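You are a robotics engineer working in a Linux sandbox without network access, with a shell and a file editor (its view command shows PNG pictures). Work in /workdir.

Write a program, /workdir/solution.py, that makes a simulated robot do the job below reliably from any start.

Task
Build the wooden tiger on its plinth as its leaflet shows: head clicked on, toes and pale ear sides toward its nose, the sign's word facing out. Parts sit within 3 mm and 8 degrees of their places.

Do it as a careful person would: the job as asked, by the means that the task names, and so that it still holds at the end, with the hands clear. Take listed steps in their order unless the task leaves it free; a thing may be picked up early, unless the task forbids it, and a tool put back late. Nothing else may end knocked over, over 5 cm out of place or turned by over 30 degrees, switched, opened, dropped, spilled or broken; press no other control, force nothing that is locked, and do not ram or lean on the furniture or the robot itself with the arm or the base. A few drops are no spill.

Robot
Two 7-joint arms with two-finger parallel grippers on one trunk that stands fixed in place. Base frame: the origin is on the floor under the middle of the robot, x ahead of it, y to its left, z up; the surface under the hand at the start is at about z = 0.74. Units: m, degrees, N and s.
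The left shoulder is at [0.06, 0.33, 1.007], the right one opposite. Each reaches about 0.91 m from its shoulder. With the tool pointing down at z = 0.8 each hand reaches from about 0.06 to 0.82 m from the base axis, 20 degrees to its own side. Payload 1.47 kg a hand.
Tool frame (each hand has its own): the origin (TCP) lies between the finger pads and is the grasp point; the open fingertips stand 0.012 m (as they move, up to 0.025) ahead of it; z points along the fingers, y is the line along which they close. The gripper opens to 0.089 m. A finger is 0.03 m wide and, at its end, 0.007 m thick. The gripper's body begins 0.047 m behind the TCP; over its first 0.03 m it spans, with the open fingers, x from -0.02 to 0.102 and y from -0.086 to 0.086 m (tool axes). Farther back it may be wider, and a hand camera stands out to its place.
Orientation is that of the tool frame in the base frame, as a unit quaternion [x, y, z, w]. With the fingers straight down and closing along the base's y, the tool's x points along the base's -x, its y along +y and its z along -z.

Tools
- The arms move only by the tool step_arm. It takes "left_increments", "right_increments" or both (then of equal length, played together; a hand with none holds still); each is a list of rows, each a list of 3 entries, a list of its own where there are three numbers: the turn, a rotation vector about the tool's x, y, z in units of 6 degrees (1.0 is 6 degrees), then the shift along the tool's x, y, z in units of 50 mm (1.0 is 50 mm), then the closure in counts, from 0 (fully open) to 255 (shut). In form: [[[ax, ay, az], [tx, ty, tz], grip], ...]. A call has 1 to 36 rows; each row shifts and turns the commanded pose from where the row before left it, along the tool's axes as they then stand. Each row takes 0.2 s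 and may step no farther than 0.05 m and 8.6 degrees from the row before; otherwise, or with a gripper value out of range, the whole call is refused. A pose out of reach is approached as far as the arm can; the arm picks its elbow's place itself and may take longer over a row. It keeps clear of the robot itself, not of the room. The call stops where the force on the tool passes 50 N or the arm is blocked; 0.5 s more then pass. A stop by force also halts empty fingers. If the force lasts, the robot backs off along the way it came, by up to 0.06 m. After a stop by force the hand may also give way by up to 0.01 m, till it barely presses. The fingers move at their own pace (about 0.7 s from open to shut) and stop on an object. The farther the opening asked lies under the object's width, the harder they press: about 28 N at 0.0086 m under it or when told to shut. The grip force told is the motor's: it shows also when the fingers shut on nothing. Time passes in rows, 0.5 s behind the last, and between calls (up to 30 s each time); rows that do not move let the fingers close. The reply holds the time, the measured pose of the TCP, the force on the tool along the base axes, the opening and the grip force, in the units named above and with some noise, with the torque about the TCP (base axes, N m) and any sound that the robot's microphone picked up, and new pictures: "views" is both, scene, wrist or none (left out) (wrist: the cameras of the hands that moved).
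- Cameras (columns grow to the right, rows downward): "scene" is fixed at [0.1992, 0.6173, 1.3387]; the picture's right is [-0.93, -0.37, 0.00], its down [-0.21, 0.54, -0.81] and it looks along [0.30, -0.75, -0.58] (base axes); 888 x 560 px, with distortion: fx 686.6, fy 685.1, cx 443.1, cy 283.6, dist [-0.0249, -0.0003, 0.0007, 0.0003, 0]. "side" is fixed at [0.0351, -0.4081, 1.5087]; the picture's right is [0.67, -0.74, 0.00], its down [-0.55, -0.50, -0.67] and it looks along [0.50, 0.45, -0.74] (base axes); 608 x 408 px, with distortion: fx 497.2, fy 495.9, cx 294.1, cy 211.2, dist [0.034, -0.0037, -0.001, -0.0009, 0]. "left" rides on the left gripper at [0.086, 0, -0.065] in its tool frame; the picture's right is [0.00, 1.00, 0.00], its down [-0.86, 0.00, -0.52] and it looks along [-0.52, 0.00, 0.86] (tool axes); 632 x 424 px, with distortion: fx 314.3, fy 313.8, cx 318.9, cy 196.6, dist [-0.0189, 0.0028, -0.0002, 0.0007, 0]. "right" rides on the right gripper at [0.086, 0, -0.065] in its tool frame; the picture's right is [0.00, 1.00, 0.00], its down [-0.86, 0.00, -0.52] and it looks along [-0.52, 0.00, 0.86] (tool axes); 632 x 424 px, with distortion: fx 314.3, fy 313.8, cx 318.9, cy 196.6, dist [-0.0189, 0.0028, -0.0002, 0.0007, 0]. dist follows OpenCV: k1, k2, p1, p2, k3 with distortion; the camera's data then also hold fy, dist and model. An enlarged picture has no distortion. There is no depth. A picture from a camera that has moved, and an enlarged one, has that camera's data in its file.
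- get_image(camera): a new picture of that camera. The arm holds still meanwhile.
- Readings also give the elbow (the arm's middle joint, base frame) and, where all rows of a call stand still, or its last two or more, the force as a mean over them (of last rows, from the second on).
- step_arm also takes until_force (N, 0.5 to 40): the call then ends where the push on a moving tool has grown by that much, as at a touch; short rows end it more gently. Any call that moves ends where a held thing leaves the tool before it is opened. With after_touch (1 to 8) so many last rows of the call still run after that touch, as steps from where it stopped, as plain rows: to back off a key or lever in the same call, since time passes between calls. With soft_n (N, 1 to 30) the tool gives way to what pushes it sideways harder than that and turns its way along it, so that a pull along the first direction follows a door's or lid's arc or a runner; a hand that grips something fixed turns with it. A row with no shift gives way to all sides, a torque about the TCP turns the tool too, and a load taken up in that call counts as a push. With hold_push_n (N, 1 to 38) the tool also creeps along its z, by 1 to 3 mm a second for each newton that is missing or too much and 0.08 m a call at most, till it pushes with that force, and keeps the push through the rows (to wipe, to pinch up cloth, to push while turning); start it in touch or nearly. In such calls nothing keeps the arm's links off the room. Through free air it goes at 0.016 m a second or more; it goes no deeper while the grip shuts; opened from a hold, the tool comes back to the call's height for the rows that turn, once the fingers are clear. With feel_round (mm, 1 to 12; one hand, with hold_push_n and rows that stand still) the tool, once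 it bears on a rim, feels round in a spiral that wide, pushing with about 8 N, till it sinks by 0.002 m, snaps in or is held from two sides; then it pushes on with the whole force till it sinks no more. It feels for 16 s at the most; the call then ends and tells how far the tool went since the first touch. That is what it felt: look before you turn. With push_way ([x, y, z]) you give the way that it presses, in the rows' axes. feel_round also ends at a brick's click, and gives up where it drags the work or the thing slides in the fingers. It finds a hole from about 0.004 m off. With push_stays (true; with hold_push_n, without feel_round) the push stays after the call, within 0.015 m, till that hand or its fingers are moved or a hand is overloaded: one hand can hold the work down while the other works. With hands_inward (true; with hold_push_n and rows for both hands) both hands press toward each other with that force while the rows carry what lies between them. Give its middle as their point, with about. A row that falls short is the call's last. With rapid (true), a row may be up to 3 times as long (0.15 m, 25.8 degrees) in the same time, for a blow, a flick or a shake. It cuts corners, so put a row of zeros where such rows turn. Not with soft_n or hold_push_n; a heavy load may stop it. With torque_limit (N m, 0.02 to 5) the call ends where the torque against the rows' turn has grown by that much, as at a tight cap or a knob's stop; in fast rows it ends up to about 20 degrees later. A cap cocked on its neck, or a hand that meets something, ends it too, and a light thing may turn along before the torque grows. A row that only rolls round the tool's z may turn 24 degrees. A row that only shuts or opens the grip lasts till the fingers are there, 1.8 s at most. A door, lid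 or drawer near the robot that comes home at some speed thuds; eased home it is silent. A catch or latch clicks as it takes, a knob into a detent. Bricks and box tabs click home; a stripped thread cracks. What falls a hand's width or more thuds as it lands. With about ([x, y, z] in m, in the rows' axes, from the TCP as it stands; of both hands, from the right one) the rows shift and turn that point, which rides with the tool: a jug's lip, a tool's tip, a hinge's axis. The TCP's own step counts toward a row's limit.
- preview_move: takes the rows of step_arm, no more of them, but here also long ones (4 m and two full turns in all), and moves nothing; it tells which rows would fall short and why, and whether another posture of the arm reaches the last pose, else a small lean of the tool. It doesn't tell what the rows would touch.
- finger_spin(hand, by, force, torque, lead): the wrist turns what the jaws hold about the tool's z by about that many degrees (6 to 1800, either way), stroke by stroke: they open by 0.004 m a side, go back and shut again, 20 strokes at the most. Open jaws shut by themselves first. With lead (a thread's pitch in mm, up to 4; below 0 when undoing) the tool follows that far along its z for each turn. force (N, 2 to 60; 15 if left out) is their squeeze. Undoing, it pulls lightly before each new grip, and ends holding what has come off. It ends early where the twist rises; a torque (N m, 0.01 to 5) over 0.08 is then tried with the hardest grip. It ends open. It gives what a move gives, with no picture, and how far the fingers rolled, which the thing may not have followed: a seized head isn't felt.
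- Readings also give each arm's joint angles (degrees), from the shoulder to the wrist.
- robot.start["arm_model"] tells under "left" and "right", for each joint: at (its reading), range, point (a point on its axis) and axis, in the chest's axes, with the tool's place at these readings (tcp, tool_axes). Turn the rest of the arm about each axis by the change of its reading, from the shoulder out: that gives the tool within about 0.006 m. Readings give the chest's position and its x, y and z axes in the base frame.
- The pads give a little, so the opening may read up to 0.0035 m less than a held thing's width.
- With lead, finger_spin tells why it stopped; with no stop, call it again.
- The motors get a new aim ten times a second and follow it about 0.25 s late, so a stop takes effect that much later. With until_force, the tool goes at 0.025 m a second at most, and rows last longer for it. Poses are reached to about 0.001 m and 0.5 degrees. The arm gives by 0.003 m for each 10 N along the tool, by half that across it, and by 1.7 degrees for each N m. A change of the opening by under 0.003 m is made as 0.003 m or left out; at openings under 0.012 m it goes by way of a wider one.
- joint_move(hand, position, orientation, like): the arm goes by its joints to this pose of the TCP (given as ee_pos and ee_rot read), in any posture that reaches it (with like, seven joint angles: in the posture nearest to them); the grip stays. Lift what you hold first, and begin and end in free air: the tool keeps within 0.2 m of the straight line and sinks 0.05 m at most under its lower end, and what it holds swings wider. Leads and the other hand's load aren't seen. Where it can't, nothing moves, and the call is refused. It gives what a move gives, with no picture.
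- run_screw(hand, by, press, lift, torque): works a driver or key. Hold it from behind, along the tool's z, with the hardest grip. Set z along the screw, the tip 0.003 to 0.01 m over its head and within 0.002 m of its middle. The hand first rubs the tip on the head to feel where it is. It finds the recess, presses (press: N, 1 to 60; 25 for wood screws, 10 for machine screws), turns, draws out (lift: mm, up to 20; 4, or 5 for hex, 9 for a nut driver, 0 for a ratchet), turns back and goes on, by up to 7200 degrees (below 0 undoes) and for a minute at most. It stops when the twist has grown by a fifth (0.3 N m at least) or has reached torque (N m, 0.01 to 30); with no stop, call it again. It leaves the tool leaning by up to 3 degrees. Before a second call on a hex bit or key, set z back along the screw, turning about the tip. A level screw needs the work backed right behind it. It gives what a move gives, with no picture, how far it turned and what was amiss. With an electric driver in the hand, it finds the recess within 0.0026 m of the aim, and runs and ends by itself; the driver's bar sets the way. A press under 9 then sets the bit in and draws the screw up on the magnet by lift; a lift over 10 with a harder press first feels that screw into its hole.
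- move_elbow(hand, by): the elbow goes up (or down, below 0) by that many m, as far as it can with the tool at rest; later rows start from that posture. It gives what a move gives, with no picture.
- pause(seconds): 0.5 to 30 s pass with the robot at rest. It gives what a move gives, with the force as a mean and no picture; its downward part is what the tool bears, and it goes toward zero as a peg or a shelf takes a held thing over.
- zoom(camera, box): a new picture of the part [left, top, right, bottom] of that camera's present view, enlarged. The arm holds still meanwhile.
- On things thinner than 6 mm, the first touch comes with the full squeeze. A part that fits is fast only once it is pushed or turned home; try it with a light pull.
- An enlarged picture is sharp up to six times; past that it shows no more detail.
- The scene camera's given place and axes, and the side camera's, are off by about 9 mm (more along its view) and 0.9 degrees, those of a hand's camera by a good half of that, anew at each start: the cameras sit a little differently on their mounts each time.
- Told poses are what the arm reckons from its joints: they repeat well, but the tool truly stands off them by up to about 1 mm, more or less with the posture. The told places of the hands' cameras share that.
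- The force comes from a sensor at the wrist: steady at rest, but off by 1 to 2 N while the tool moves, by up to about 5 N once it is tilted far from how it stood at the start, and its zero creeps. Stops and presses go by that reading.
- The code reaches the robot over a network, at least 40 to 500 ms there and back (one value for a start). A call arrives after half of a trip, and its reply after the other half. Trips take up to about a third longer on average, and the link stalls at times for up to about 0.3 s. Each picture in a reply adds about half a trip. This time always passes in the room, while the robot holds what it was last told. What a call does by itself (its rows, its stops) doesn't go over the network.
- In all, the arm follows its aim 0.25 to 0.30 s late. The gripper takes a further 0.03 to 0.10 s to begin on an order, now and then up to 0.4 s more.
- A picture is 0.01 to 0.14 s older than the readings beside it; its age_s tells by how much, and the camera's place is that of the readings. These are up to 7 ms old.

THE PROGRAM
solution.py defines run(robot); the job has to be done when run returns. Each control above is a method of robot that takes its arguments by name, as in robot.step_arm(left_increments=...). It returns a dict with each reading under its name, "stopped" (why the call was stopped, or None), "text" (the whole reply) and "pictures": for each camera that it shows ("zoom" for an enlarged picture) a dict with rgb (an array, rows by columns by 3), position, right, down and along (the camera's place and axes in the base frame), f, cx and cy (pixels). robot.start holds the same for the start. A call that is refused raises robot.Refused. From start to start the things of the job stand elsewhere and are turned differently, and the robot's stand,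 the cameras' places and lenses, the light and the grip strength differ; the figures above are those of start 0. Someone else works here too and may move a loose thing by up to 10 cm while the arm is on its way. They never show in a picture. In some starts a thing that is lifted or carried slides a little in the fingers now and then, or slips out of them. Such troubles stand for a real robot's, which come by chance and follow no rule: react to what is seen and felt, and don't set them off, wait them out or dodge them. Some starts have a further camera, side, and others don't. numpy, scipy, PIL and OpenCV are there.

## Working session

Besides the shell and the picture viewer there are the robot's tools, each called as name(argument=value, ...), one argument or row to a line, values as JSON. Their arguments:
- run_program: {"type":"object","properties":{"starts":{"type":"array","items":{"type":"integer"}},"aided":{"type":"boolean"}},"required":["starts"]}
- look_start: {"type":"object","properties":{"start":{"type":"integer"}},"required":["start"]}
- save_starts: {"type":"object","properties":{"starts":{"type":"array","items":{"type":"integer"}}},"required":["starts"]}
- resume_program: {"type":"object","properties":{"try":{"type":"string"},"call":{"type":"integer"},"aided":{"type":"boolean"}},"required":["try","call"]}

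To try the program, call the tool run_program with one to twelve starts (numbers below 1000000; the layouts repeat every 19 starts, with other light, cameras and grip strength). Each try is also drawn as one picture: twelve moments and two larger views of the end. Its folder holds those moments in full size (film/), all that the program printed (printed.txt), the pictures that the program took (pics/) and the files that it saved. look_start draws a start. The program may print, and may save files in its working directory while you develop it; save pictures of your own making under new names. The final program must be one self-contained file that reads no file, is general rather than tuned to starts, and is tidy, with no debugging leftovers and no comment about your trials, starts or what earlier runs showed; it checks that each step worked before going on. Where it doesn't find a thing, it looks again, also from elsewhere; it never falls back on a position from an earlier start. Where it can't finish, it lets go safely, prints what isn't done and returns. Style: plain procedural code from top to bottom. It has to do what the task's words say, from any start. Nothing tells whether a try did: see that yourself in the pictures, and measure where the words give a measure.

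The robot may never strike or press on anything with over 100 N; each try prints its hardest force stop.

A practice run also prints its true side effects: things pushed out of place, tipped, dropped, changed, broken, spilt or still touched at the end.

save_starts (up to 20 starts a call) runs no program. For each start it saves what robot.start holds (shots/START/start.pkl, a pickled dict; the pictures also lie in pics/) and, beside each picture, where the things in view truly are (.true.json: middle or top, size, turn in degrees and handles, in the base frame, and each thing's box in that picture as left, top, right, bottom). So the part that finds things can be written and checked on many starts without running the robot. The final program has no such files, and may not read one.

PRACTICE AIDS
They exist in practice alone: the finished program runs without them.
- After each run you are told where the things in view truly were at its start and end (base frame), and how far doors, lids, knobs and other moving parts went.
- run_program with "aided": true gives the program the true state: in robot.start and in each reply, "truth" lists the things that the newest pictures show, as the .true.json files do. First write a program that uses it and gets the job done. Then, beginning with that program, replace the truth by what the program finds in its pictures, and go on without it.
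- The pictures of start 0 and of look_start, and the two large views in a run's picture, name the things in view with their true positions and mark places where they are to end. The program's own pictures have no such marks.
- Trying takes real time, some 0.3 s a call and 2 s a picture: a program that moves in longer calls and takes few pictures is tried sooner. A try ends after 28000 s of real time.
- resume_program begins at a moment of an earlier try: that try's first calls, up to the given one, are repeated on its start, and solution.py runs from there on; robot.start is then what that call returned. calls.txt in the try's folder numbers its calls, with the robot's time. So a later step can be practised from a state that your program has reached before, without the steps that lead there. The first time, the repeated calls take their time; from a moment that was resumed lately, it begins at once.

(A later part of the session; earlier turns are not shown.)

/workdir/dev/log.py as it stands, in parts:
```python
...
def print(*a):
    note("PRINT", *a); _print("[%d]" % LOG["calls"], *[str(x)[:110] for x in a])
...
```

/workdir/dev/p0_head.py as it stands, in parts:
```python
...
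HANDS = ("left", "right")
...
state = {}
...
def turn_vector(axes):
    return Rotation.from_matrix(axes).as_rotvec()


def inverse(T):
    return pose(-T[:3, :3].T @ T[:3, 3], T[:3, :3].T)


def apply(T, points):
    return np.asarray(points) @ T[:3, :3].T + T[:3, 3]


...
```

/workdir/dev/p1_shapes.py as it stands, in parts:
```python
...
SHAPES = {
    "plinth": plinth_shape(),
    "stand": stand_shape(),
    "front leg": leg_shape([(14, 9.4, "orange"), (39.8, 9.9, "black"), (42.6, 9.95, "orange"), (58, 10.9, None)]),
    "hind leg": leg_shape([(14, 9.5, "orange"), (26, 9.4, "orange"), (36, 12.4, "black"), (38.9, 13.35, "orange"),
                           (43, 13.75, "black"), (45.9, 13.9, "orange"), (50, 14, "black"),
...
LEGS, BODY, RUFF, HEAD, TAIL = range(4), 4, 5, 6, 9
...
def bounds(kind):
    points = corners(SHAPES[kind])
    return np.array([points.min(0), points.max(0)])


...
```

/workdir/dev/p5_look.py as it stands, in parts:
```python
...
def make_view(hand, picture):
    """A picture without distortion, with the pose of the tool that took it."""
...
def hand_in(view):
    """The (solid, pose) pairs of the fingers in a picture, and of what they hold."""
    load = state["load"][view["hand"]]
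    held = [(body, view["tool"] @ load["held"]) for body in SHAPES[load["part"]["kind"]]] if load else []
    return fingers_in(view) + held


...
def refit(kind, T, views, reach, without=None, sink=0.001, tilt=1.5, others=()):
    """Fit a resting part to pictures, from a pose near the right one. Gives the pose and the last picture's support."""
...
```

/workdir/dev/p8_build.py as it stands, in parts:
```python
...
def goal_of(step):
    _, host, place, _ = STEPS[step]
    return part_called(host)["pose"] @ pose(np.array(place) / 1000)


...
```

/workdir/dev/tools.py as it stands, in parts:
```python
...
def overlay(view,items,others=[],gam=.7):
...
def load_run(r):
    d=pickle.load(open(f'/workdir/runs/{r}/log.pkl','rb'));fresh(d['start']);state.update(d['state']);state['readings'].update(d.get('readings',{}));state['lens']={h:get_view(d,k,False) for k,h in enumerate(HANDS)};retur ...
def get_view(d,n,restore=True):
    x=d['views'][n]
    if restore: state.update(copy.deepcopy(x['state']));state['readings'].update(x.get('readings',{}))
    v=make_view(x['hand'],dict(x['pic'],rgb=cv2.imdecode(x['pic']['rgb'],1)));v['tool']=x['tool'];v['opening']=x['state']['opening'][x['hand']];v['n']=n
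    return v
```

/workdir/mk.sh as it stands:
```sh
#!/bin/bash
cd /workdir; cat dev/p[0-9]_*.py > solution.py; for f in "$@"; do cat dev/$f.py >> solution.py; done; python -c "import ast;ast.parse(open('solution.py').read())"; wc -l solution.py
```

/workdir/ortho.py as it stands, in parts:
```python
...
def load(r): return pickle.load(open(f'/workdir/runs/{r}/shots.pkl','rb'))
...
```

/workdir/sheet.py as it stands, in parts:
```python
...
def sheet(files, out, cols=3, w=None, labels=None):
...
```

```bash
cd /workdir; ls runs/040_start177/pics | tail -40; sed -n 355,392p runs/040_start177/calls.txt; ./mk.sh log; grep -n -A14 "push tail" runs/039_start17[0-6]/log.txt | grep -v "plan\|take" | cut -c1-190 | head -90
```

```text
381_zoom.json
381_zoom.png
384_zoom.json
384_zoom.png
387_zoom.json
387_zoom.png
395_zoom.json
395_zoom.png
396_zoom.json
396_zoom.png
400_zoom.json
400_zoom.png
401_zoom.json
401_zoom.png
435_zoom.json
435_zoom.png
442_zoom.json
442_zoom.png
445_zoom.json
445_zoom.png
451_zoom.json
451_zoom.png
452_zoom.json
452_zoom.png
456_zoom.json
456_zoom.png
457_zoom.json
457_zoom.png
476_zoom.json
476_zoom.png
480_zoom.json
480_zoom.png
482_zoom.json
482_zoom.png
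483_zoom.json
483_zoom.png
484_zoom.json
484_zoom.png
486_zoom.json
486_zoom.png
355 646.5 s joint_move
356 647.7 s step_arm
357 647.8 s zoom
358 648.3 s zoom
359 650.3 s step_arm
360 651.3 s step_arm
361 652.2 s step_arm
362 653.1 s step_arm
363 655.4 s step_arm
364 656.3 s step_arm
365 657.3 s step_arm
366 658.1 s step_arm
367 659.1 s step_arm
368 661.5 s step_arm
369 662.4 s step_arm
370 663.4 s step_arm
371 664.3 s step_arm
372 665.2 s step_arm
373 668.0 s step_arm
374 669.1 s step_arm
375 670.0 s step_arm
376 670.9 s step_arm
377 671.8 s step_arm
378 674.4 s step_arm
379 675.5 s step_arm
380 676.4 s step_arm
381 677.3 s step_arm
382 678.2 s step_arm
383 680.8 s step_arm
384 681.7 s step_arm
385 682.6 s step_arm
386 683.5 s step_arm
387 689.1 s step_arm
388 691.0 s step_arm
389 692.5 s step_arm
390 694.2 s step_arm
391 694.4 s zoom
392 701.7 s joint_move
2401 solution.py
runs/039_start170/log.txt:258:[549 1087s] push tail home (412.8 28.5 930.4)
runs/039_start170/log.txt-259-[554 1098s]     r {'until_f': 4} rel (0.5 -0.7 0.8) F (-0.2 0.0 1.1) (0.02 0.02 0.00) gap 0.0119 TOUCH 
runs/039_start170/log.txt-260-[554 1098s]   pushed tail (0.5 -0.7 0.8)(0.1 0.1 0.1)
runs/039_start170/log.txt-261-[558 1104s]   measure tail [160] (0.7 -0.2 2.0)(0.9 0.6 0.2) 0.93 423 
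runs/039_start170/log.txt-262-[558 1104s] MOUNTED 9 tail (0.5 0.5 2.0)(-0.1 1.0 0.2)
runs/039_start170/log.txt-265-[561 1112s]   measure sign [161] (0.1 0.3 -0.9)(0.3 -0.3 0.8) 0.91 457 
runs/039_start170/log.txt-266-[564 1116s]   measure sign [161, 162] (0.0 -0.0 1.1)(-0.1 0.4 -0.3) 0.79 532 
runs/039_start170/log.txt-267-[566 1120s]   gap 69.8 of 70.0
runs/039_start170/log.txt-268-[568 1125s]   low way (0 -0 -8 -8 -8 -8 -8 -8 -8 -8 -8 -8) off (-0.5 -1.1 -1.8)(-0.1 0.0 -0.0)
runs/039_start170/log.txt-269-[570 1127s]   in hand [163] (-0.8 -0.1 1.9)(0.9 0.4 0.4) 0.94 x7
runs/039_start170/log.txt-270-[571 1127s]   measure plinth [164] (-0.3 -1.4 0.2)(0.3 0.2 -0.3) 0.80 939 
runs/039_start170/log.txt-271-[575 1134s]   in hand [165] (0.0 0.0 0.0)(0.0 0.0 0.0) -1.00 x0
runs/039_start170/log.txt-272-[576 1134s]   measure plinth [166, 164] (0.0 -0.0 -0.1)(0.1 0.1 0.0) 0.81 891 
--
runs/039_start171/log.txt:230:[452 801s] push tail home (482.8 50.8 932.6)
runs/039_start171/log.txt-231-[454 808s]     l {'until_f': 4} rel (0.4 -0.1 0.9) F (-0.6 0.4 0.8) (-0.05 -0.10 0.00) gap 0.0119 TOUCH 
runs/039_start171/log.txt-232-[454 808s]   pushed tail (0.4 -0.1 0.9)(0.1 -0.2 -0.2)
runs/039_start171/log.txt-233-[458 812s]   measure tail [138] (0.9 -0.4 0.1)(0.1 -0.3 0.1) 0.94 435 
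runs/039_start171/log.txt-234-[458 812s] MOUNTED 9 tail (-0.9 0.5 0.1)(-0.1 0.3 0.1)
runs/039_start171/log.txt-237-[463 830s]   measure sign [139] (0.0 -0.8 0.3)(0.2 0.5 -0.1) 0.97 457 
runs/039_start171/log.txt-238-[466 834s]   measure sign [139, 140] (-0.1 0.1 1.2)(-0.5 1.6 0.0) 0.81 526 
runs/039_start171/log.txt-239-[468 836s]   gap 70.0 of 70.0
runs/039_start171/log.txt-240-[470 843s]   low way (0 -0 -4 -7 -7 -7 -7 -7 -7 -7 -7 -7 -7 -7 -7 -7 -7 -7 -7 -7 2 16 33) off (-0.4 -0.4 -0.9)(0.2 -0.3 0.0)
runs/039_start171/log.txt-241-[474 848s]   in hand [141] (-0.6 0.2 1.5)(0.1 1.8 0.0) 0.98 x7
runs/039_start171/log.txt-242-[475 848s]   measure plinth [142] (-0.4 0.8 0.2)(-0.1 0.3 -0.1) 0.84 735 
runs/039_start171/log.txt-243-[475 848s]   tight way right 14
runs/039_start171/log.txt-244-[479 853s]   in hand [143] (0.0 0.0 0.0)(0.0 0.0 0.0) -1.00 x0
--
runs/039_start172/log.txt:215:[458 899s] push tail home (424.1 89.7 932.3)
runs/039_start172/log.txt-216-[463 905s]     l {'until_f': 4} rel (-0.3 0.2 11.2) F (0.4 0.8 0.3) (-0.06 0.12 0.01) gap 0.012 TOUCH 
runs/039_start172/log.txt-217-[467 910s]     l {'until_f': 4} rel (0.4 -0.7 12.2) F (0.3 0.7 0.4) (-0.08 0.06 0.00) gap 0.012 TOUCH 
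runs/039_start172/log.txt-218-[469 916s]     l {'until_f': 4} rel (-0.2 0.8 0.1) F (0.2 0.6 0.6) (-0.06 0.07 0.01) gap 0.012 TOUCH 
runs/039_start172/log.txt-219-[469 916s]   pushed tail (-0.2 0.8 0.1)(-0.1 -0.0 -0.1)
runs/039_start172/log.txt-220-[473 921s]   measure tail [142] (0.3 0.3 0.4)(0.9 -0.0 0.2) 0.96 430 
runs/039_start172/log.txt-221-[473 921s] MOUNTED 9 tail (-0.4 0.3 0.4)(0.0 0.9 0.2)
runs/039_start172/log.txt-224-[478 934s]   measure sign [143] (0.1 0.5 -0.5)(0.1 -0.3 0.5) 0.84 451 
runs/039_start172/log.txt-225-[481 938s]   measure sign [143, 144] (0.2 -0.3 0.7)(-0.2 -0.6 -0.5) 0.84 528 
runs/039_start172/log.txt-226-[483 941s]   gap 70.0 of 70.0
runs/039_start172/log.txt-227-[485 945s]   low way (0 -0 -4 -9 -9 -9 -9 -9 4 28) off (-0.7 -0.2 0.0)(0.0 0.0 0.0)
runs/039_start172/log.txt-228-[487 946s]   in hand [145] (-0.8 -0.1 0.8)(1.1 -0.0 0.4) 0.98 x7
runs/039_start172/log.txt-229-[488 946s]   measure plinth [146] (0.5 2.1 -0.9)(-0.2 -0.2 0.3) 0.92 773 
--
runs/039_start173/log.txt:177:[351 622s] push tail home (484.4 68.3 932.8)
runs/039_start173/log.txt-178-[356 632s]     l {'until_f': 4} rel (-0.2 0.1 0.6) F (0.5 0.1 0.9) (-0.04 0.02 0.02) gap 0.0121 TOUCH 
runs/039_start173/log.txt-179-[356 632s]   pushed tail (-0.2 0.1 0.6)(-0.1 -0.1 0.2)
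runs/039_start173/log.txt-180-[360 637s]   measure tail [98] (0.1 0.0 -0.2)(-0.2 -0.7 -0.4) 0.94 438 
runs/039_start173/log.txt-181-[360 637s] MOUNTED 9 tail (-0.1 -0.0 -0.2)(0.1 0.7 -0.4)
runs/039_start173/log.txt-184-[363 648s]   measure sign [99] (0.5 -1.0 0.4)(-0.5 0.2 0.0) 0.86 885 
runs/039_start173/log.txt-185-[366 653s]   measure sign [99, 100] (-0.7 0.0 0.9)(-0.4 -0.2 -0.3) 0.71 964 x20
runs/039_start173/log.txt-186-[368 660s]   gap 70.0 of 70.0
runs/039_start173/log.txt-187-[370 667s]   low way (0 -0 -3 -6 -6 -6 -6 -6 -6 -6 -6 -6 -6 -6 -6 -1 12 30 52 77) off (1.3 -0.5 0.5)(0.0 0.0 0.0)
runs/039_start173/log.txt-188-[374 676s]   in hand [101] (-0.9 0.1 0.9)(0.1 -0.6 -0.5) 1.00 x7
runs/039_start173/log.txt-189-[375 676s]   measure plinth [102] (0.7 -1.7 -0.9)(0.1 0.6 0.4) 0.84 1410 
runs/039_start173/log.txt-190-[379 682s]   in hand [103] (-0.0 0.0 0.0)(0.2 -0.1 0.3) 1.00 x7
runs/039_start173/log.txt-191-[380 682s]   measure plinth [104, 102] (-0.1 0.3 0.7)(-0.2 0.3 -0.1) 0.84 1414 
--
runs/039_start174/log.txt:178:[350 597s] push tail home (408.1 -67.4 932.8)
runs/039_start174/log.txt-179-[353 606s]     r {'until_f': 4} rel (0.4 0.1 1.1) F (-0.3 0.6 0.3) (-0.10 -0.01 0.01) gap 0.0121 TOUCH 
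runs/039_start174/log.txt-180-[354 608s]     r {'until_f': 8} rel (0.5 -0.1 1.0) F (-0.5 0.2 0.7) (-0.09 -0.01 0.02) gap 0.0121 TOUCH 
runs/039_start174/log.txt-181-[354 608s]   pushed tail (0.5 -0.1 1.0)(0.4 0.0 0.2)
runs/039_start174/log.txt-182-[358 613s]   measure tail [98] (0.3 -0.8 1.5)(1.7 -0.4 0.2) 0.96 419 
runs/039_start174/log.txt-183-[358 613s] MOUNTED 9 tail (0.8 0.3 1.5)(0.4 1.7 0.2)
runs/039_start174/log.txt-186-[361 623s]   measure sign [99] (-0.5 -0.8 -0.3)(0.0 -0.4 -0.3) 0.96 455 
runs/039_start174/log.txt-187-[364 628s]   measure sign [99, 100] (0.4 -0.1 -0.1)(-0.1 -1.4 0.1) 0.94 534 
runs/039_start174/log.txt-188-[366 631s]   gap 70.0 of 70.0
runs/039_start174/log.txt-189-[368 636s]   low way (0 -0 -4 -8 -8 -8 -8 -8 -8 -8 -8 -8 -8 -8) off (1.3 1.9 -0.6)(-0.1 -0.1 -0.0)
runs/039_start174/log.txt-190-[370 638s]   in hand [101] (-0.5 0.0 0.2)(0.3 -0.8 0.3) 0.98 x7
runs/039_start174/log.txt-191-[371 638s]   measure plinth [102] (0.4 0.7 0.1)(-0.4 -0.3 0.3) 0.83 892 
runs/039_start174/log.txt-192-[375 645s]   in hand [103] (0.0 0.0 0.0)(0.0 0.0 0.0) -1.00 x0
--
runs/039_start175/log.txt:196:[394 654s] push tail home (404.7 175.7 932.5)
runs/039_start175/log.txt-197-[396 662s]     l {'until_f': 4} rel (0.0 -0.7 0.5) F (-0.1 -0.1 0.5) (0.01 0.08 0.01) gap 0.0119 TOUCH 
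runs/039_start175/log.txt-198-[396 662s]   pushed tail (0.0 -0.7 0.5)(-0.0 -0.0 0.2)
runs/039_start175/log.txt-199-[400 666s]   measure tail [102] (0.3 -0.5 0.0)(-0.4 -0.1 0.5) 0.97 441 
runs/039_start175/log.txt-200-[400 666s] MOUNTED 9 tail (-0.5 -0.3 0.0)(-0.1 0.4 0.5)
runs/039_start175/log.txt-203-[406 679s]   measure sign [103] (0.4 -0.2 -1.1)(-0.0 -0.0 -0.4) 0.94 445 
runs/039_start175/log.txt-204-[409 682s]   measure sign [103, 104] (-0.1 0.0 0.2)(-0.2 -0.4 -0.6) 0.90 525 
runs/039_start175/log.txt-205-[411 685s]   gap 70.0 of 70.0
runs/039_start175/log.txt-206-[413 690s]   low way (0 0 0 0 0 -0 -0 -9 -9 -9 -9) off (0.4 0.5 0.1)(-0.0 -0.0 0.1)
runs/039_start175/log.txt-207-[416 696s]   in hand [105] (-0.6 0.1 0.6)(-0.3 -0.7 -0.4) 1.00 x7
runs/039_start175/log.txt-208-[417 696s]   measure plinth [106] (1.9 0.6 -0.6)(-0.0 0.8 0.0) 0.79 942 
runs/039_start175/log.txt-209-[421 702s]   in hand [107] (0.0 0.0 0.0)(0.0 0.0 0.0) -1.00 x0
runs/039_start175/log.txt-210-[422 702s]   measure plinth [108, 106] (-0.1 0.0 0.1)(-0.1 0.3 0.0) 0.83 812 
--
runs/039_start176/log.txt:176:[348 658s] push tail home (439.1 76.8 930.5)
runs/039_start176/log.txt-177-[351 668s]     r {'until_f': 4} rel (0.4 -0.1 -0.3) F (0.9 0.4 0.4) (-0.05 0.20 0.01) gap 0.012 TOUCH 
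runs/039_start176/log.txt-178-[351 668s]   pushed tail (0.4 -0.1 -0.3)(0.2 0.0 0.3)
runs/039_start176/log.txt-179-[355 673s]   measure tail [98] (0.5 0.8 0.0)(0.2 -0.1 0.3) 0.97 438 
runs/039_start176/log.txt-180-[355 673s] MOUNTED 9 tail (-0.8 0.5 0.0)(0.1 0.2 0.3)
runs/039_start176/log.txt-183-[359 684s]   measure sign [99] (-1.0 -1.0 -0.1)(-0.1 -0.1 -0.2) 0.80 454 
```

run_program(
  starts=[177],
)

```text
start 177: the program ran to its end; ended at 722 s after 415 calls; force stops 0; side effects: none; picture: runs/041_start177/film.png
truly, at the start (base frame, m): tiger plinth middle [0.488, 0.037, 0.751], turned 0.0 degrees; front leg middle [0.276, 0.328, 0.774], turned 129.0 degrees; front leg middle [0.405, 0.335, 0.774], turned 162.0 degrees; hind leg middle [0.461, 0.211, 0.774], turned -39.0 degrees; hind leg middle [0.284, 0.262, 0.774], turned 14.0 degrees; tiger body middle [0.579, 0.337, 0.779], turned -170.0 degrees; neck ruff middle [0.33, 0.118, 0.747], turned -30.0 degrees; tiger ear middle [0.525, -0.123, 0.763], turned -77.0 degrees; tiger ear middle [0.536, -0.172, 0.763], turned -77.0 degrees; tiger tail middle [0.34, -0.009, 0.748], turned -151.0 degrees; name sign middle [0.486, -0.189, 0.761], turned -77.0 degrees; tiger head middle [0.346, -0.228, 0.763], turned 146.0 degrees; parts stand middle [0.513, -0.182, 0.748], turned -77.0 degrees; long rose stem middle [0.505, -0.339, 0.832], turned -90.0 degrees; short rose stem middle [0.445, -0.34, 0.812], turned -90.0 degrees; tiger leaflet middle [0.72, 0.021, 0.873], turned -91.0 degrees
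truly, at the end (base frame, m): tiger plinth middle [0.488, 0.037, 0.751], turned 0.0 degrees; front leg middle [0.433, 0.035, 0.788], turned 0.0 degrees; front leg middle [0.433, 0.069, 0.788], turned 0.0 degrees; hind leg middle [0.53, 0.068, 0.788], turned 0.0 degrees; hind leg middle [0.53, 0.035, 0.788], turned 0.0 degrees; tiger body middle [0.49, 0.051, 0.851], turned 0.0 degrees; neck ruff middle [0.442, 0.051, 0.871], turned -8.0 degrees; tiger ear middle [0.446, 0.036, 0.931], turned 0.0 degrees; tiger ear middle [0.446, 0.067, 0.931], turned 0.0 degrees; tiger tail middle [0.555, 0.051, 0.896], turned 0.0 degrees; name sign middle [0.488, -0.003, 0.771], turned 0.0 degrees; tiger head middle [0.435, 0.051, 0.902], turned -1.0 degrees; leaf sprig middle [0.385, -0.4, 0.795], turned -90.0 degrees; leaf sprig middle [0.325, -0.34, 0.795], turned -90.0 degrees; short rose stem middle [0.445, -0.4, 0.812], turned -90.0 degrees; leaf sprig middle [0.385, -0.34, 0.795], turned -90.0 degrees
[415] The tiger is built.
built 11 calls 415 cpu 139 MB 358
```

```bash
cd /workdir; grep -n "push\|MOUNTED\|until\|measure body\|measure plinth\|confirm\|measure head\|measure tail" runs/041_start177/log.txt | cut -c1-175
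```

```text
2:[23 46s]   confirm plinth None [10] (0.3 0.9 -0.1)(-0.9 0.4 0.1) 0.85/1124 0.58/1121 
24:[63 151s]   measure plinth [27] (-0.3 0.2 0.0)(0.3 -0.3 -0.1) 0.96 849 
26:[68 154s]   measure plinth [29, 27] (0.1 -0.1 0.1)(0.1 -0.1 -0.1) 0.97 852 
27:[68 154s] push front leg home (438.5 70.0 816.8)
28:[70 161s]     l {'until_f': 4} rel (-0.6 0.3 0.3) F (-0.1 -0.4 0.2) (0.09 0.03 0.01) gap 0.0211 TOUCH 
29:[70 161s]   pushed front leg (-0.6 0.3 0.3)(0.1 0.1 -0.2)
31:[73 164s] MOUNTED 0 front leg (-0.7 -0.4 0.9)(0.1 0.2 -0.7)
39:[91 196s]   measure plinth [34] (-0.3 -0.1 -0.1)(-0.2 0.1 0.2) 0.93 1379 
41:[96 202s]   measure plinth [36, 34] (0.1 0.1 0.3)(-0.5 -0.2 -0.1) 0.94 1379 
42:[96 202s] push front leg home (438.1 35.5 818.2)
43:[100 210s]     r {'until_f': 4} rel (-0.3 -0.1 -0.1) F (-0.1 -0.1 0.6) (0.01 -0.02 0.00) gap 0.0211 TOUCH 
44:[100 210s]   pushed front leg (-0.3 -0.1 -0.1)(0.4 0.1 -0.2)
46:[103 213s] MOUNTED 1 front leg (-0.4 -0.3 0.1)(0.8 -0.1 -0.6)
55:[119 239s]   measure plinth [41] (-0.6 -1.6 0.2)(0.9 -0.4 0.3) 0.95 829 
57:[124 244s]   measure plinth [43, 41] (0.2 0.8 0.6)(-0.1 0.0 -0.3) 0.92 831 
58:[124 244s] push hind leg home (532.8 68.3 814.2)
59:[126 251s]     l {'until_f': 4} rel (0.7 0.1 -0.8) F (0.4 0.1 0.2) (-0.02 0.09 0.00) gap 0.0276 TOUCH 
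60:[126 251s]   pushed hind leg (0.7 0.1 -0.8)(-0.1 -0.2 -0.1)
62:[129 253s] MOUNTED 2 hind leg (0.4 -0.2 -0.5)(0.3 0.2 0.1)
70:[147 282s]   measure plinth [48] (0.1 0.8 -1.0)(-0.2 0.4 -0.0) 0.94 1610 
72:[152 287s]   measure plinth [50, 48] (-0.0 0.2 -0.1)(-0.2 -0.0 0.1) 0.94 1608 
73:[152 287s] push hind leg home (533.8 34.8 814.0)
74:[157 296s]     r {'until_f': 4} rel (0.5 0.4 -0.1) F (-0.3 -0.8 0.3) (0.00 -0.02 0.01) gap 0.0276 TOUCH 
75:[157 296s]   pushed hind leg (0.5 0.4 -0.1)(-0.1 0.0 -0.3)
77:[160 298s] MOUNTED 3 hind leg (0.2 0.0 0.5)(0.4 0.0 -0.3)
80:[165 308s]   measure body [52] (-0.7 0.8 0.2)(0.1 -0.0 0.0) 0.90 1052 
81:[168 313s]   measure body [52, 53] (0.0 -0.0 0.2)(-0.0 -0.0 -0.0) 0.91 966 
85:[176 326s]   measure plinth [55] (0.7 -1.8 0.4)(0.1 -0.0 0.1) 0.89 1629 
87:[181 332s]   measure plinth [57, 55] (-0.6 0.8 0.8)(0.2 0.2 -0.3) 0.83 1640 
88:[181 332s] push body home (488.1 51.9 855.7)
89:[185 342s]     l {'until_f': 4} rel (0.5 -0.4 0.0) F (0.2 -0.2 -2.0) (0.01 0.05 0.01) gap 0.0561 TOUCH 
90:[185 342s]   pushed body (0.5 -0.4 0.0)(0.0 -0.0 -0.1)
91:[188 344s]   measure body [58] (0.9 -0.8 -0.3)(0.3 0.1 -0.1) 0.89 1049 
92:[188 344s] MOUNTED 4 body (0.9 -0.8 -0.3)(0.3 0.1 -0.1)
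100:[206 375s]   measure body [62] (-0.2 0.6 -0.6)(0.0 -0.1 -0.1) 0.91 841 
102:[210 379s]   measure body [64, 62] (0.1 -0.0 -0.1)(0.0 -0.0 0.0) 0.91 840 
103:[210 379s] push ruff home (440.7 52.2 887.8)
104:[213 391s]     r {'until_f': 4} rel (-0.0 -0.3 1.0) F (0.1 0.1 1.0) (-0.04 0.03 0.00) gap 0.0484 TOUCH 
105:[214 393s]     r {'until_f': 8} rel (0.1 -0.1 0.8) F (0.1 -0.3 1.1) (-0.04 0.02 0.00) gap 0.0484 TOUCH 
106:[214 393s]   pushed ruff (0.1 -0.1 0.8)(0.1 -0.0 -0.4)
108:[217 395s] MOUNTED 5 ruff (-0.0 -0.0 1.5)(-0.0 0.2 -1.3)
111:[223 408s]   measure head [66] (0.4 -0.1 1.6)(0.3 0.4 0.1) 1.00 606 
112:[226 413s]   measure head [66, 67] (-0.1 0.1 0.4)(-0.0 0.1 0.0) 1.00 609 
116:[234 428s]   measure body [69] (0.1 -0.6 0.5)(0.0 -0.2 0.1) 0.87 863 
118:[238 431s]   measure body [71, 69] (-0.1 0.1 -0.1)(0.0 -0.1 -0.0) 0.87 862 
119:[238 431s] push head home (440.9 51.7 915.2)
120:[240 437s]     l {'until_f': 4} rel (-0.1 0.2 9.7) F (0.5 0.1 0.4) (0.02 0.13 0.02) gap 0.0561 TOUCH 
121:[240 437s]   pushed head (-0.1 0.2 9.7)(-0.4 -0.1 0.2)
122:[241 440s]     l {'until_f': 11} rel (0.0 -0.6 5.5) F (0.3 0.7 0.6) (0.01 0.09 0.03) gap 0.0561 TOUCH 
123:[244 444s]   measure head [72] (0.2 -0.7 5.1)(-0.3 -0.1 0.0) 1.00 611 
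124:[248 451s]     l {'until_f': 4} rel (0.3 -0.5 38.5) F (0.4 0.2 0.8) (0.02 0.10 0.02) gap 0.0 TOUCH 
125:[249 456s]     l {'until_f': 26} rel (0.7 -1.2 33.7) F (0.7 0.6 0.7) (0.00 0.13 0.00) gap 0.0 TOUCH ['heard: snap']
126:[252 460s]   measure head [73] (0.3 -1.5 0.2)(-0.1 0.0 0.1) 0.99 603 
127:[252 460s] MOUNTED 6 head (0.3 -1.5 0.2)(-0.1 0.0 0.1)
136:[269 485s]   measure head [77] (0.8 0.8 -0.1)(0.1 0.1 -0.1) 0.98 666 
138:[274 489s]   measure head [79, 77] (0.1 -0.0 0.0)(0.0 0.0 -0.0) 0.97 666 
139:[274 489s] push ear home (446.2 67.8 958.6)
140:[279 500s]     r {'until_f': 4} rel (0.0 0.0 -0.3) F (-0.1 0.1 0.8) (0.00 0.01 -0.01) gap 0.0081 TOUCH 
141:[279 500s]   pushed ear (0.0 0.0 -0.3)(0.3 -0.5 -0.1)
143:[282 502s] MOUNTED 7 ear (0.6 1.2 1.8)(0.1 -0.8 0.6)
151:[294 519s]   measure head [84] (0.1 0.1 -0.0)(-0.1 0.1 -0.0) 0.99 567 
153:[299 524s]   measure head [86, 84] (-0.1 -0.0 -0.0)(-0.0 0.0 0.0) 0.98 568 
154:[299 524s] push ear home (445.1 37.5 958.0)
155:[304 531s]     r {'until_f': 4} rel (0.3 1.1 9.4) F (-0.2 -0.3 0.7) (-0.03 0.05 -0.01) gap 0.0081 TOUCH 
156:[309 540s]     r {'until_f': 4} rel (0.6 -0.1 -0.5) F (-0.5 -0.1 1.0) (-0.01 0.04 -0.01) gap 0.0081 TOUCH 
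157:[309 540s]   pushed ear (0.6 -0.1 -0.5)(-0.1 0.3 0.3)
159:[312 542s] MOUNTED 8 ear (0.8 0.1 -0.4)(-0.0 -0.5 1.4)
162:[316 568s]   measure tail [88] (-0.4 0.6 -1.0)(-1.2 -0.2 0.2) 0.98 436 
163:[319 572s]   measure tail [88, 89] (-0.1 0.2 -0.4)(0.0 0.2 0.0) 0.97 505 
170:[330 592s]   measure tail [92] (0.0 -3.5 0.3)(-0.2 0.9 1.4) 0.86 291 
171:[333 596s]   measure tail [92, 93] (0.6 1.8 1.2)(-0.3 0.8 -0.4) 0.89 297 
175:[341 608s]   measure body [95] (0.7 -0.8 0.1)(0.0 -0.0 0.5) 0.91 1107 
177:[346 613s]   measure body [97, 95] (0.2 -0.0 -0.1)(0.0 0.0 0.0) 0.91 1107 
178:[346 613s] push tail home (561.4 50.3 931.9)
179:[351 620s]     l {'until_f': 4} rel (-0.2 -0.6 11.7) F (0.2 0.0 0.7) (0.04 0.14 0.00) gap 0.0121 TOUCH 
180:[356 626s]     l {'until_f': 4} rel (1.0 -0.4 12.6) F (0.7 -0.4 0.7) (0.06 0.14 0.00) gap 0.0121 TOUCH 
181:[361 636s]     l {'until_f': 4} rel (-0.9 -0.3 0.4) F (0.2 -0.1 0.6) (0.03 0.09 0.01) gap 0.0121 TOUCH 
182:[361 636s]   pushed tail (-0.9 -0.3 0.4)(0.2 0.1 0.0)
183:[365 641s]   measure tail [98] (0.0 -0.0 0.6)(0.0 1.6 -0.0) 0.93 439 
184:[365 641s] MOUNTED 9 tail (0.0 -0.0 0.6)(0.0 1.6 -0.0)
192:[383 672s]   measure plinth [102] (0.4 1.1 -0.7)(0.2 -0.2 0.5) 0.86 680 
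194:[388 680s]   measure plinth [104, 102] (0.0 -0.0 -0.1)(0.1 0.1 -0.0) 0.85 718 
195:[388 680s] push sign home (488.3 -6.7 793.5)
196:[393 688s]     r {'until_f': 4} rel (-0.3 0.2 5.6) F (0.1 -0.3 0.2) (-0.01 0.05 0.00) gap 0.0701 TOUCH 
197:[398 694s]     r {'until_f': 4} rel (0.9 -0.3 6.4) F (-0.2 -0.1 1.1) (-0.01 0.02 -0.01) gap 0.0701 TOUCH 
198:[400 699s]     r {'until_f': 4} rel (-1.1 -0.1 -1.6) F (0.2 -0.2 0.2) (0.01 0.01 0.00) gap 0.0701 TOUCH 
199:[400 699s]   pushed sign (-1.1 -0.1 -1.6)(-0.2 -0.2 0.2)
201:[403 701s] MOUNTED 10 sign (-0.1 0.7 0.3)(-0.9 -0.1 0.1)
202:[407 710s]   confirm sign 10 [106] (-0.4 -0.9 -0.7)(0.7 -0.6 -0.3) 0.97/713 0.99/712 
203:[409 714s]   confirm tail 9 [107] (0.9 -2.4 1.1)(-0.0 0.2 -0.3) 0.97/540 
204:[410 714s]   confirm ear 8 [108] (-2.3 0.1 -1.5)(-0.1 1.7 1.3) 0.98/164 0.59/272 
205:[411 714s]   confirm ear 7 [109] (-0.9 -1.0 -3.1)(0.1 2.2 1.6) 0.99/193 0.64/294 
206:[413 718s]   confirm head 6 [110] (-0.6 0.2 -0.4)(0.0 0.1 -0.5) 0.95/381 
```

```bash
cd /workdir; cat dev/p5_look.py | sed -n 1,246p
```

```text
# ---------------------------------------------------------------- looking

GOOD_FIT, SURE_FIT = 0.6, 0.78  # shares of a shape's edges that a picture bears out
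FRONT = {"ear": 0, "sign": 1}  # the axis against which a flat part faces
SIGHT = 0.29  # the usual distance of a close look


def make_view(hand, picture):
    """A picture without distortion, with the pose of the tool that took it."""
    rgb, f, (cx, cy) = picture["rgb"], picture["f"], (picture["cx"], picture["cy"])
    size = rgb.shape[1::-1]
    if "dist" in picture:
        lens, square = (np.array([[f, 0, cx], [0, fy, cy], [0, 0, 1]]) for fy in (picture["fy"], f))
        maps = cv2.initUndistortRectifyMap(lens, np.array(picture["dist"]), None, square, size, cv2.CV_32FC1)
        rgb = cv2.remap(rgb, *maps, cv2.INTER_LINEAR, borderMode=cv2.BORDER_REPLICATE)
    axes = Rotation.from_matrix(np.transpose([picture["right"], picture["down"], picture["along"]])).as_matrix()
    return {"hand": hand, "tool": pose(picture["position"], axes) @ inverse(CAMERA), "opening": state["opening"][hand],
            "f": f, "centre": np.array([cx, cy]), "size": np.array(size),
            "smooth": cv2.GaussianBlur(rgb.astype(np.float32), (0, 0), 0.8)}


def planned_view(hand, T):
    """The whole view that a hand's camera would have with the tool at T."""
    return dict(state["lens"][hand], tool=T, opening=state["opening"][hand])


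def snap(hand, points=None):
    """A new picture from a hand's camera, enlarged round some points if they are given."""
    if points is None:
        picture = call("get_image", camera=hand)["pictures"][hand]
    else:
        whole = planned_view(hand, tool(hand))
        pixels = np.clip(project(whole, points)[0], 0, whole["size"])
        low, high = pixels.min(0), pixels.max(0)
        size = np.clip((high - low) * 1.15 + 24, (105, 70), whole["size"])
        corner = np.clip((low + high - size) / 2, 0, whole["size"] - size)
        picture = call("zoom", camera=hand, box=np.r_[corner, corner + size].astype(int).tolist())["pictures"]["zoom"]
    view = make_view(hand, picture)
    state["offset"][hand] = inverse(told_tool(hand)) @ view["tool"]
    return view


def fingers_in(view):
    return [(body, view["tool"]) for body in finger_shape(view["opening"])]


def hand_in(view):
    """The (solid, pose) pairs of the fingers in a picture, and of what they hold."""
    load = state["load"][view["hand"]]
    held = [(body, view["tool"] @ load["held"]) for body in SHAPES[load["part"]["kind"]]] if load else []
    return fingers_in(view) + held


def covering(view, placed, grow=0):
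    """Mask of the pixels that (solid, pose) pairs cover."""
    mask = np.zeros(view["size"][::-1], np.uint8)
    for body, T in placed:
        pixels, depth = project(view, apply(T, body["points"]))
        if (depth > 0.005).any():
            outline = np.clip(pixels[depth > 0.005], -9999, 9999).round().astype(np.int32)
            cv2.fillConvexPoly(mask, cv2.convexHull(outline), 1)
    return cv2.dilate(mask, np.ones((2 * grow + 1, 2 * grow + 1), np.uint8)) > 0


def outline_of(kind, T):
    return apply(T, corners(SHAPES[kind]))


def shape_of(kind):
    """A part's solids. The plinth is seen as one piece with the legs that stand in it."""
    legs = [STEPS[part["step"]] for part in state["parts"] if kind == "plinth" and part["step"] in LEGS]
    return SHAPES[kind] + [solid(body["points"] * 1000 + place, body["colour"], body["mark"])
                           for leg, _, place, _ in legs for body in SHAPES[leg]]


def neighbours(kind, T, without=None):
    """The (solid, pose) pairs of the other known parts, which may hide a part at T or show behind it."""
    placed = []
    for part in state["parts"]:
        place = part["pose"]
        if kind == "plinth" and part["step"] is not None:
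            place = None if part["step"] in LEGS else T @ part["seat"]
        if place is not None and part is not without:
            placed += [(body, place) for body in SHAPES[part["kind"]]]
    return placed


def shown(view, kind, T, others=()):
    """The share of a part that lies in a picture, clear of the hand and of other (solid, pose) pairs."""
    pixels, depth = project(view, apply(T, SKINS[kind][::len(SKINS[kind]) // 100]))
    seen = in_picture(view, pixels, 3) & (depth > 0.02)
    seen[seen] = first_hits(view, pixels[seen], hand_in(view) + list(others))[1] > depth[seen] - 0.001
    return seen.mean()


def sight_line(view, point):
    return camera_of(view)[:3, 3] - point


def view_merit(view, kind, T, others):
    """How well a part would show in a view: from near, from aslant and, if it has a front, from there."""
    sight = sight_line(view, middle_of(kind, T))
    facing = -unit(sight) @ T[:3, FRONT[kind]] if kind in FRONT else 1
    if np.linalg.norm(sight) > 0.4 or not 18 < lean(unit(sight)) < 58 or abs(facing) < 0.35:
        return 0.0
    line = middle_of(kind, T) + np.linspace(0.2, 1, 20)[:, None] * sight
    screened = len(state["clutter"]) and cKDTree(line).query(state["clutter"])[0].min() < 0.012
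    return shown(view, kind, T, others) * (0.5 if screened else 1) * (0.6 if kind == "sign" and facing < 0 else 1)


def look_at(kind, T, without=None, radius=0.0, unlike=None):
    """An enlarged picture of a part's place and a radius round it, or None if it can't be seen.

    A hand moves for it if it has to, or to look from another side than the view unlike.
    """
    others, points, middle = neighbours(kind, T, without), thinned(obstacles()), middle_of(kind, T)
    spots = [(0.05, hand, tool(hand)) for hand in HANDS if not radius]
    stances = ((0, SIGHT), (0, 0.37), (-15, 0.35))
    for hand, yaw, (pitch, distance) in itertools.product(HANDS, range(0, 360, 30), stances):
        axes = downward(yaw + 13 * state["mishaps"], pitch)
        G = pose(middle - apply(pose(axes=axes) @ CAMERA, about(X, 6) @ Z * distance), axes)
        way, angle = apart(tool(hand), G)
        spots.append((-0.1 * way - 0.0002 * angle - 2 * radius * (distance > SIGHT), hand, G))
    spots = [(bonus + view_merit(view, kind, T, others), hand, G) for bonus, hand, G in spots
             if (view := planned_view(hand, G))
             and not (unlike and unit(sight_line(view, middle)) @ unit(sight_line(unlike, middle)) > 0.75)]
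    for worth, hand, G in sorted(spots, key=lambda spot: -spot[0]):
        if worth < 0.1:
            break
        if apart(tool(hand), G)[0] > 0.002:
            angles = posture(hand, G) if G[1, 3] * side_of(hand) > -0.2 else None
            if angles is None or swing_clearance(hand, angles, angles, points) < 0.025:
                continue
            park(other(hand))
            travel(hand, G)
        return snap(hand, np.r_[outline_of(kind, T), ring(radius, middle)])
    return None


def refit(kind, T, views, reach, without=None, sink=0.001, tilt=1.5, others=()):
    """Fit a resting part to pictures, from a pose near the right one. Gives the pose and the last picture's support."""
    solids, others = shape_of(kind), neighbours(kind, T, without) + list(others)
    sightings = [(view, np.eye(4), hand_in(view) + others) for view in views]
    tilt = tilt if abs(T[2, 2]) > 0.95 else 3 * tilt
    T = fit(solids, sightings, T, prior((2 * reach, 2 * reach, sink), (tilt, tilt, 25)), reach)
    return T, *support(views[-1], solids, T, sightings[-1][2])


def first_good(fits):
    """The first (pose, support, ...) fit that is well borne out, or else the best one."""
    best = next(fits)
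    while best[1] < SURE_FIT and (found := next(fits, None)):
        best = max(best, found, key=lambda candidate: candidate[1] - 0.04 * (candidate is found))
    return best


def merit(fitted):
    """How much speaks for a (pose, support, length of edge) fit against others."""
    return (fitted[1] - 0.45) * fitted[2]


def by_its_word(view, T, others):
    """The sign's pose, turned so that its word lies where a picture shows it, if it does."""
    plate, word = SHAPES["sign"][:2]
    poses = [T @ twin for twin in twins("sign")]
    return max(poses, key=lambda U: max(0.6, support(view, [word], U, others + [(plate, U)])[0]))


def best_twin(kind, T, view, without=None, bias=1.0):
    """The fit of a resting part at a pose or, if that is better by more than bias, of one of its twins."""
    starts = [T @ twin for twin in twins(kind)]
    if kind == "sign":
        starts = [by_its_word(view, T, hand_in(view) + neighbours(kind, T, without))]
    fits = [refit(kind, start, [view], 0.003, without, 0.002) for start in starts]
    return max(fits, key=lambda fitted: merit(fitted) * (bias if fitted is fits[0] else 1))


def measure(part, views, reach, least=GOOD_FIT, **options):
    """A part's pose from pictures of its place. Raises a mishap if it is not there."""
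    shifts = np.r_[ring(reach, 0)[::4], ring(2 * reach, 0)[::2]]
    starts = [(0 * Z, reach), (0 * Z, 0.001)] + [(shift, reach) for shift in shifts]
    T, share, _ = first_good(refit(part["kind"], shifted(part["pose"], shift), views, within, part, **options)
                             for shift, within in starts)
    if share < least:
        raise Mishap(f"the {part['kind']} is not where it was")
    return T


def place_camera(hand, views):
    """Find roughly where a camera sits on its hand, from where the open fingers show dark in all its pictures."""
    state["camera"][hand], view = CAMERA, views[0]
    light = cv2.GaussianBlur(np.log(np.max([each["smooth"].sum(2) for each in views], 0) + 30), (0, 0), 2)
    places, normals, tints = outline_samples(view, pad_shape(OPEN), view["tool"], fingers_in(view)[2:], 300)
    shifts = grid(*[np.linspace(-most, most, 25) for most in (0.018, 0.018, 0.036)])
    contrasts = []
    for shift in shifts:
        pixels = project(view, places - camera_of(view)[:3, :3] @ shift)[0]
        inner, outer = cv2.remap(light, np.float32([pixels - 4 * normals, pixels + 4 * normals]), None,
                                 cv2.INTER_LINEAR, borderMode=cv2.BORDER_REPLICATE)
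        contrasts.append((outer - inner) @ tints[:, 2])
    state["camera"][hand] = CAMERA @ pose(shifts[np.argmax(contrasts)])


def calibrate(views, parts, reach):
    """Adjust the cameras' mounts, the table's height and the parts' places till all pictures agree.

    The open fingers show in each picture and fix where the cameras sit on the hands.
    Each picture's own pose may give by as much as the arm's reckoning is off.
    """
    sigma = np.r_[[0.005, 0.005, 0.01, 0.015, 0.015, 0.015] * 2, 0.002,
                  ([0.0007] * 3 + [0.0026] * 3) * len(views), [0.02, 0.02, 0.2] * len(parts)]
    blocks = np.cumsum([12, 1, 6 * len(views)])
    moved, pads = np.zeros(len(sigma)), pad_shape(OPEN)
    pairs = [(i, k) for i, view in enumerate(views) for k, part in enumerate(parts)
             if shown(view, part["kind"], part["pose"]) > 0.6]
    for window in reaches(reach):
        rows = []
        for i, k in pairs + [(i, None) for i in range(len(views))]:
            view, camera = views[i], camera_of(views[i])
            if k is None:
                places, ways, offset, weight = edge_offsets(view, pads, view["tool"], fingers_in(view)[2:], window / 2)
            else:
                kind, T = parts[k]["kind"], parts[k]["pose"]
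                hidden = hand_in(view) + neighbours(kind, T, parts[k])
                places, ways, offset, weight = edge_offsets(view, SHAPES[kind], T, hidden, window, 400)
            slope = np.zeros((len(places), len(sigma)))
            mounts, table, own, placing = np.split(slope, blocks, 1)
            way, first = ways @ camera[:3, :3], 6 * HANDS.index(view["hand"])
            mounts[:, first:first + 6] = -np.c_[way, np.cross(apply(inverse(camera), places), way)]
            if k is not None:
                table[:, 0] = ways[:, 2]
                own[:, 6 * i:6 * i + 6] = -np.c_[ways, np.cross(places - view["tool"][:3, 3], ways)]
                placing[:, 3 * k:3 * k + 3] = np.c_[ways[:, :2], np.cross(places - T[:3, 3], ways)[:, 2]]
            rows.append((slope, offset, weight * (0.5 if k is None else 0.1)))
        step = solve(*map(np.concatenate, zip(*rows)), max(window / 2, 0.0005), np.diag(sigma ** -2), -moved)
        moved += step
        mounts, table, own, placing = np.split(step, blocks)
        state["table"] += table[0]
        for hand, twist in zip(HANDS, mounts.reshape(2, 6)):
            state["camera"][hand] = state["camera"][hand] @ pose(twist[:3], turn(twist[3:]))
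        for view, twist in zip(views, own.reshape(-1, 6)):
            view["tool"] = nudged(view["tool"], twist, view["tool"][:3, 3])
        for part, (x, y, yaw) in zip(parts, placing.reshape(-1, 3)):
            part["pose"] = nudged(part["pose"], np.array([x, y, table[0], 0, 0, yaw]), part["pose"][:3, 3])
```

```bash
cd /workdir; export OMP_NUM_THREADS=1 OPENBLAS_NUM_THREADS=1; ls runs/040_start177/pics | grep json | tr '\n' ' ' | tail -c 600; echo; cat runs/040_start177/pics/435_zoom.json | head -c 900; echo; cat dev/tools.py | head -60; cat dev/v.py
```

```text
5_zoom.json 276_zoom.json 279_zoom.json 280_zoom.json 287_zoom.json 295_zoom.json 301_zoom.json 304_zoom.json 311_zoom.json 312_zoom.json 317_zoom.json 318_zoom.json 326_zoom.json 329_zoom.json 332_zoom.json 341_zoom.json 342_zoom.json 346_zoom.json 347_zoom.json 366_zoom.json 371_zoom.json 374_zoom.json 378_zoom.json 381_zoom.json 384_zoom.json 387_zoom.json 395_zoom.json 396_zoom.json 400_zoom.json 401_zoom.json 435_zoom.json 442_zoom.json 445_zoom.json 451_zoom.json 452_zoom.json 456_zoom.json 457_zoom.json 476_zoom.json 480_zoom.json 482_zoom.json 483_zoom.json 484_zoom.json 486_zoom.json 
{"position": [0.4715, 0.0509, 1.0692], "right": [0.0072, 1.0, -0.0068], "down": [0.8531, -0.0026, 0.5217], "along": [0.5217, -0.0095, -0.8531], "f": 916.8, "cx": 322.9, "cy": 268.0, "age_s": 0.095}
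import pickle,sys,os,time,glob,copy
sys.path.insert(0,'/workdir')
from sheet import sheet
import truth as TR
np.set_printoptions(precision=2,suppress=True,linewidth=170)
def rgb_of(view,gam=.7): return (255*(np.clip(view['smooth'],0,255)/255.)**gam).astype('u1').copy()
def overlay(view,items,others=[],gam=.7):
    im=rgb_of(view,gam)
    for solids,T in items:
        pl,ways,off,w=edge_offsets(view,solids,T,others,0.0008)
        px=project(view,pl)[0]
        for p,o,ww in zip(px,off,w):
            c=(0,255,0) if ww>.3 and abs(o)<.0003 else (255,0,255) if ww>.3 else (0,80,255)
            cv2.circle(im,tuple((p*16).astype(int)),14,c,-1,cv2.LINE_AA,4)
    return im
def loadshots(r): return pickle.load(open(f'/workdir/runs/{r}/shots.pkl','rb'))
def desc(T): return np.r_[T[:3,3]*1e3,Rotation.from_matrix(T[:3,:3]).as_euler('ZYX',degrees=True)]
def topmap(extra=None,scale=400):
    im=np.zeros((int(1.0*scale),int(1.3*scale),3),'u1')+30
    def put(P,col):
        for p in P[np.argsort(P[:,2])]:
            cv2.circle(im,(int((.65-p[1])*scale),int((1.05-p[0])*scale)),2,col(p),-1)
    put(state['clutter'],lambda p:tuple(int(c) for c in cv2.applyColorMap(np.uint8([[np.clip((p[2]-.74)/.3*255,0,255)]]),cv2.COLORMAP_JET)[0,0][::-1]))
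    for part in state['parts']:
        if part['pose'] is not None: put(apply(part['pose'],SKINS[part['kind']][::5]),lambda p:(230,230,230))
    return im
def load_run(r):
    d=pickle.load(open(f'/workdir/runs/{r}/log.pkl','rb'));fresh(d['start']);state.update(d['state']);state['readings'].update(d.get('readings',{}));state['lens']={h:get_view(d,k,False) for k,h in enumerate(HANDS)};return d
def get_view(d,n,restore=True):
    x=d['views'][n]
    if restore: state.update(copy.deepcopy(x['state']));state['readings'].update(x.get('readings',{}))
    v=make_view(x['hand'],dict(x['pic'],rgb=cv2.imdecode(x['pic']['rgb'],1)));v['tool']=x['tool'];v['opening']=x['state']['opening'][x['hand']];v['n']=n
    return v
exec(open('/workdir/dev/env.py').read())
ims=[];lab=[]
for a in sys.argv[1:]:
    r,ns=a.split(':');d=load_run(r)
    for n in map(int,ns.split(',')):
        v=get_view(d,n)
        E=[e for e in d['events'] if e[3][-1]==n]
        L=state['load'][v['hand']]
        if E:
            e=max(E,key=lambda e:e[5][1]);kind,T=e[1],e[5][0]
            wo=[p for p in state['parts'] if p['kind']==kind and p['pose'] is not None and apart(p['pose'],T)[0]<.02]
            ims.append(overlay(v,[(shape_of(kind),T)],hand_in(v)+neighbours(kind,T,wo[0] if wo else None)));lab.append('%s %d %s %.2f'%(r,n,kind,e[5][1]))
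        elif L and v['f']>400:
            nx=d['views'][min(n+1,len(d['views'])-1)]['state']['load'][v['hand']] or L
            ims.append(overlay(v,[(SHAPES[L['part']['kind']],v['tool']@nx['held'])],fingers_in(v)));lab.append('%s %d held'%(r,n))
        else: ims.append(rgb_of(v));lab.append('%s %d'%(r,n))
sheet(ims,'/workdir/pics/a.png',3 if len(ims)>4 else 2,520 if len(ims)>4 else 632,lab)
```

```bash
cd /workdir; export OMP_NUM_THREADS=1 OPENBLAS_NUM_THREADS=1; cat > /tmp/tl.py <<'EOF'
exec(open('/workdir/dev/env.py').read())
import json
from PIL import Image
d=load_run('041_start177')
ims=[]
for n,files in ((98,['435']),(107,['480','482','483'])):
    v0=get_view(d,n)
    tail=[p for p in state['parts'] if p['kind']=='tail'][0]
    G=goal_of(TAIL)
    for f in files:
        j=json.load(open(f'/workdir/runs/040_start177/pics/{f}_zoom.json'))
        j['rgb']=np.array(Image.open(f'/workdir/runs/040_start177/pics/{f}_zoom.png').convert('RGB'))
        best=None
        for h in HANDS:
            v=make_view(h,j);v['opening']=.04
            r=refit('tail',G,[v],.004,tail,.003,tilt=3)
            if best is None or r[1]>best[0][1]: best=(r,v,h)
        r,v,h=best
        m=bounds('tail').mean(0);T=inverse(G)@r[0]
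        print(f,h,r[1:],(apply(T,m)-m)*1e3,np.degrees(turn_vector(T[:3,:3])))
        ims.append(overlay(v,[(SHAPES['tail'],r[0])],hand_in(v)))
sheet(ims,'/workdir/pics/a.png',2,560,['a']*len(ims))
EOF
python /tmp/tl.py
```

```text
435 left (np.float64(0.9429102171985565), 444) [ 1.34 -0.64  0.22] [0.27 3.55 0.11]
480 left (np.float64(0.0), 0) [-0.  0. -0.] [0. 0. 0.]
482 right (np.float64(0.9611964225437265), 539) [ 1.86 -2.15  1.32] [ 0.24  3.4  -0.28]
483 left (np.float64(0.0), 0) [-0.  0. -0.] [0. 0. 0.]
```

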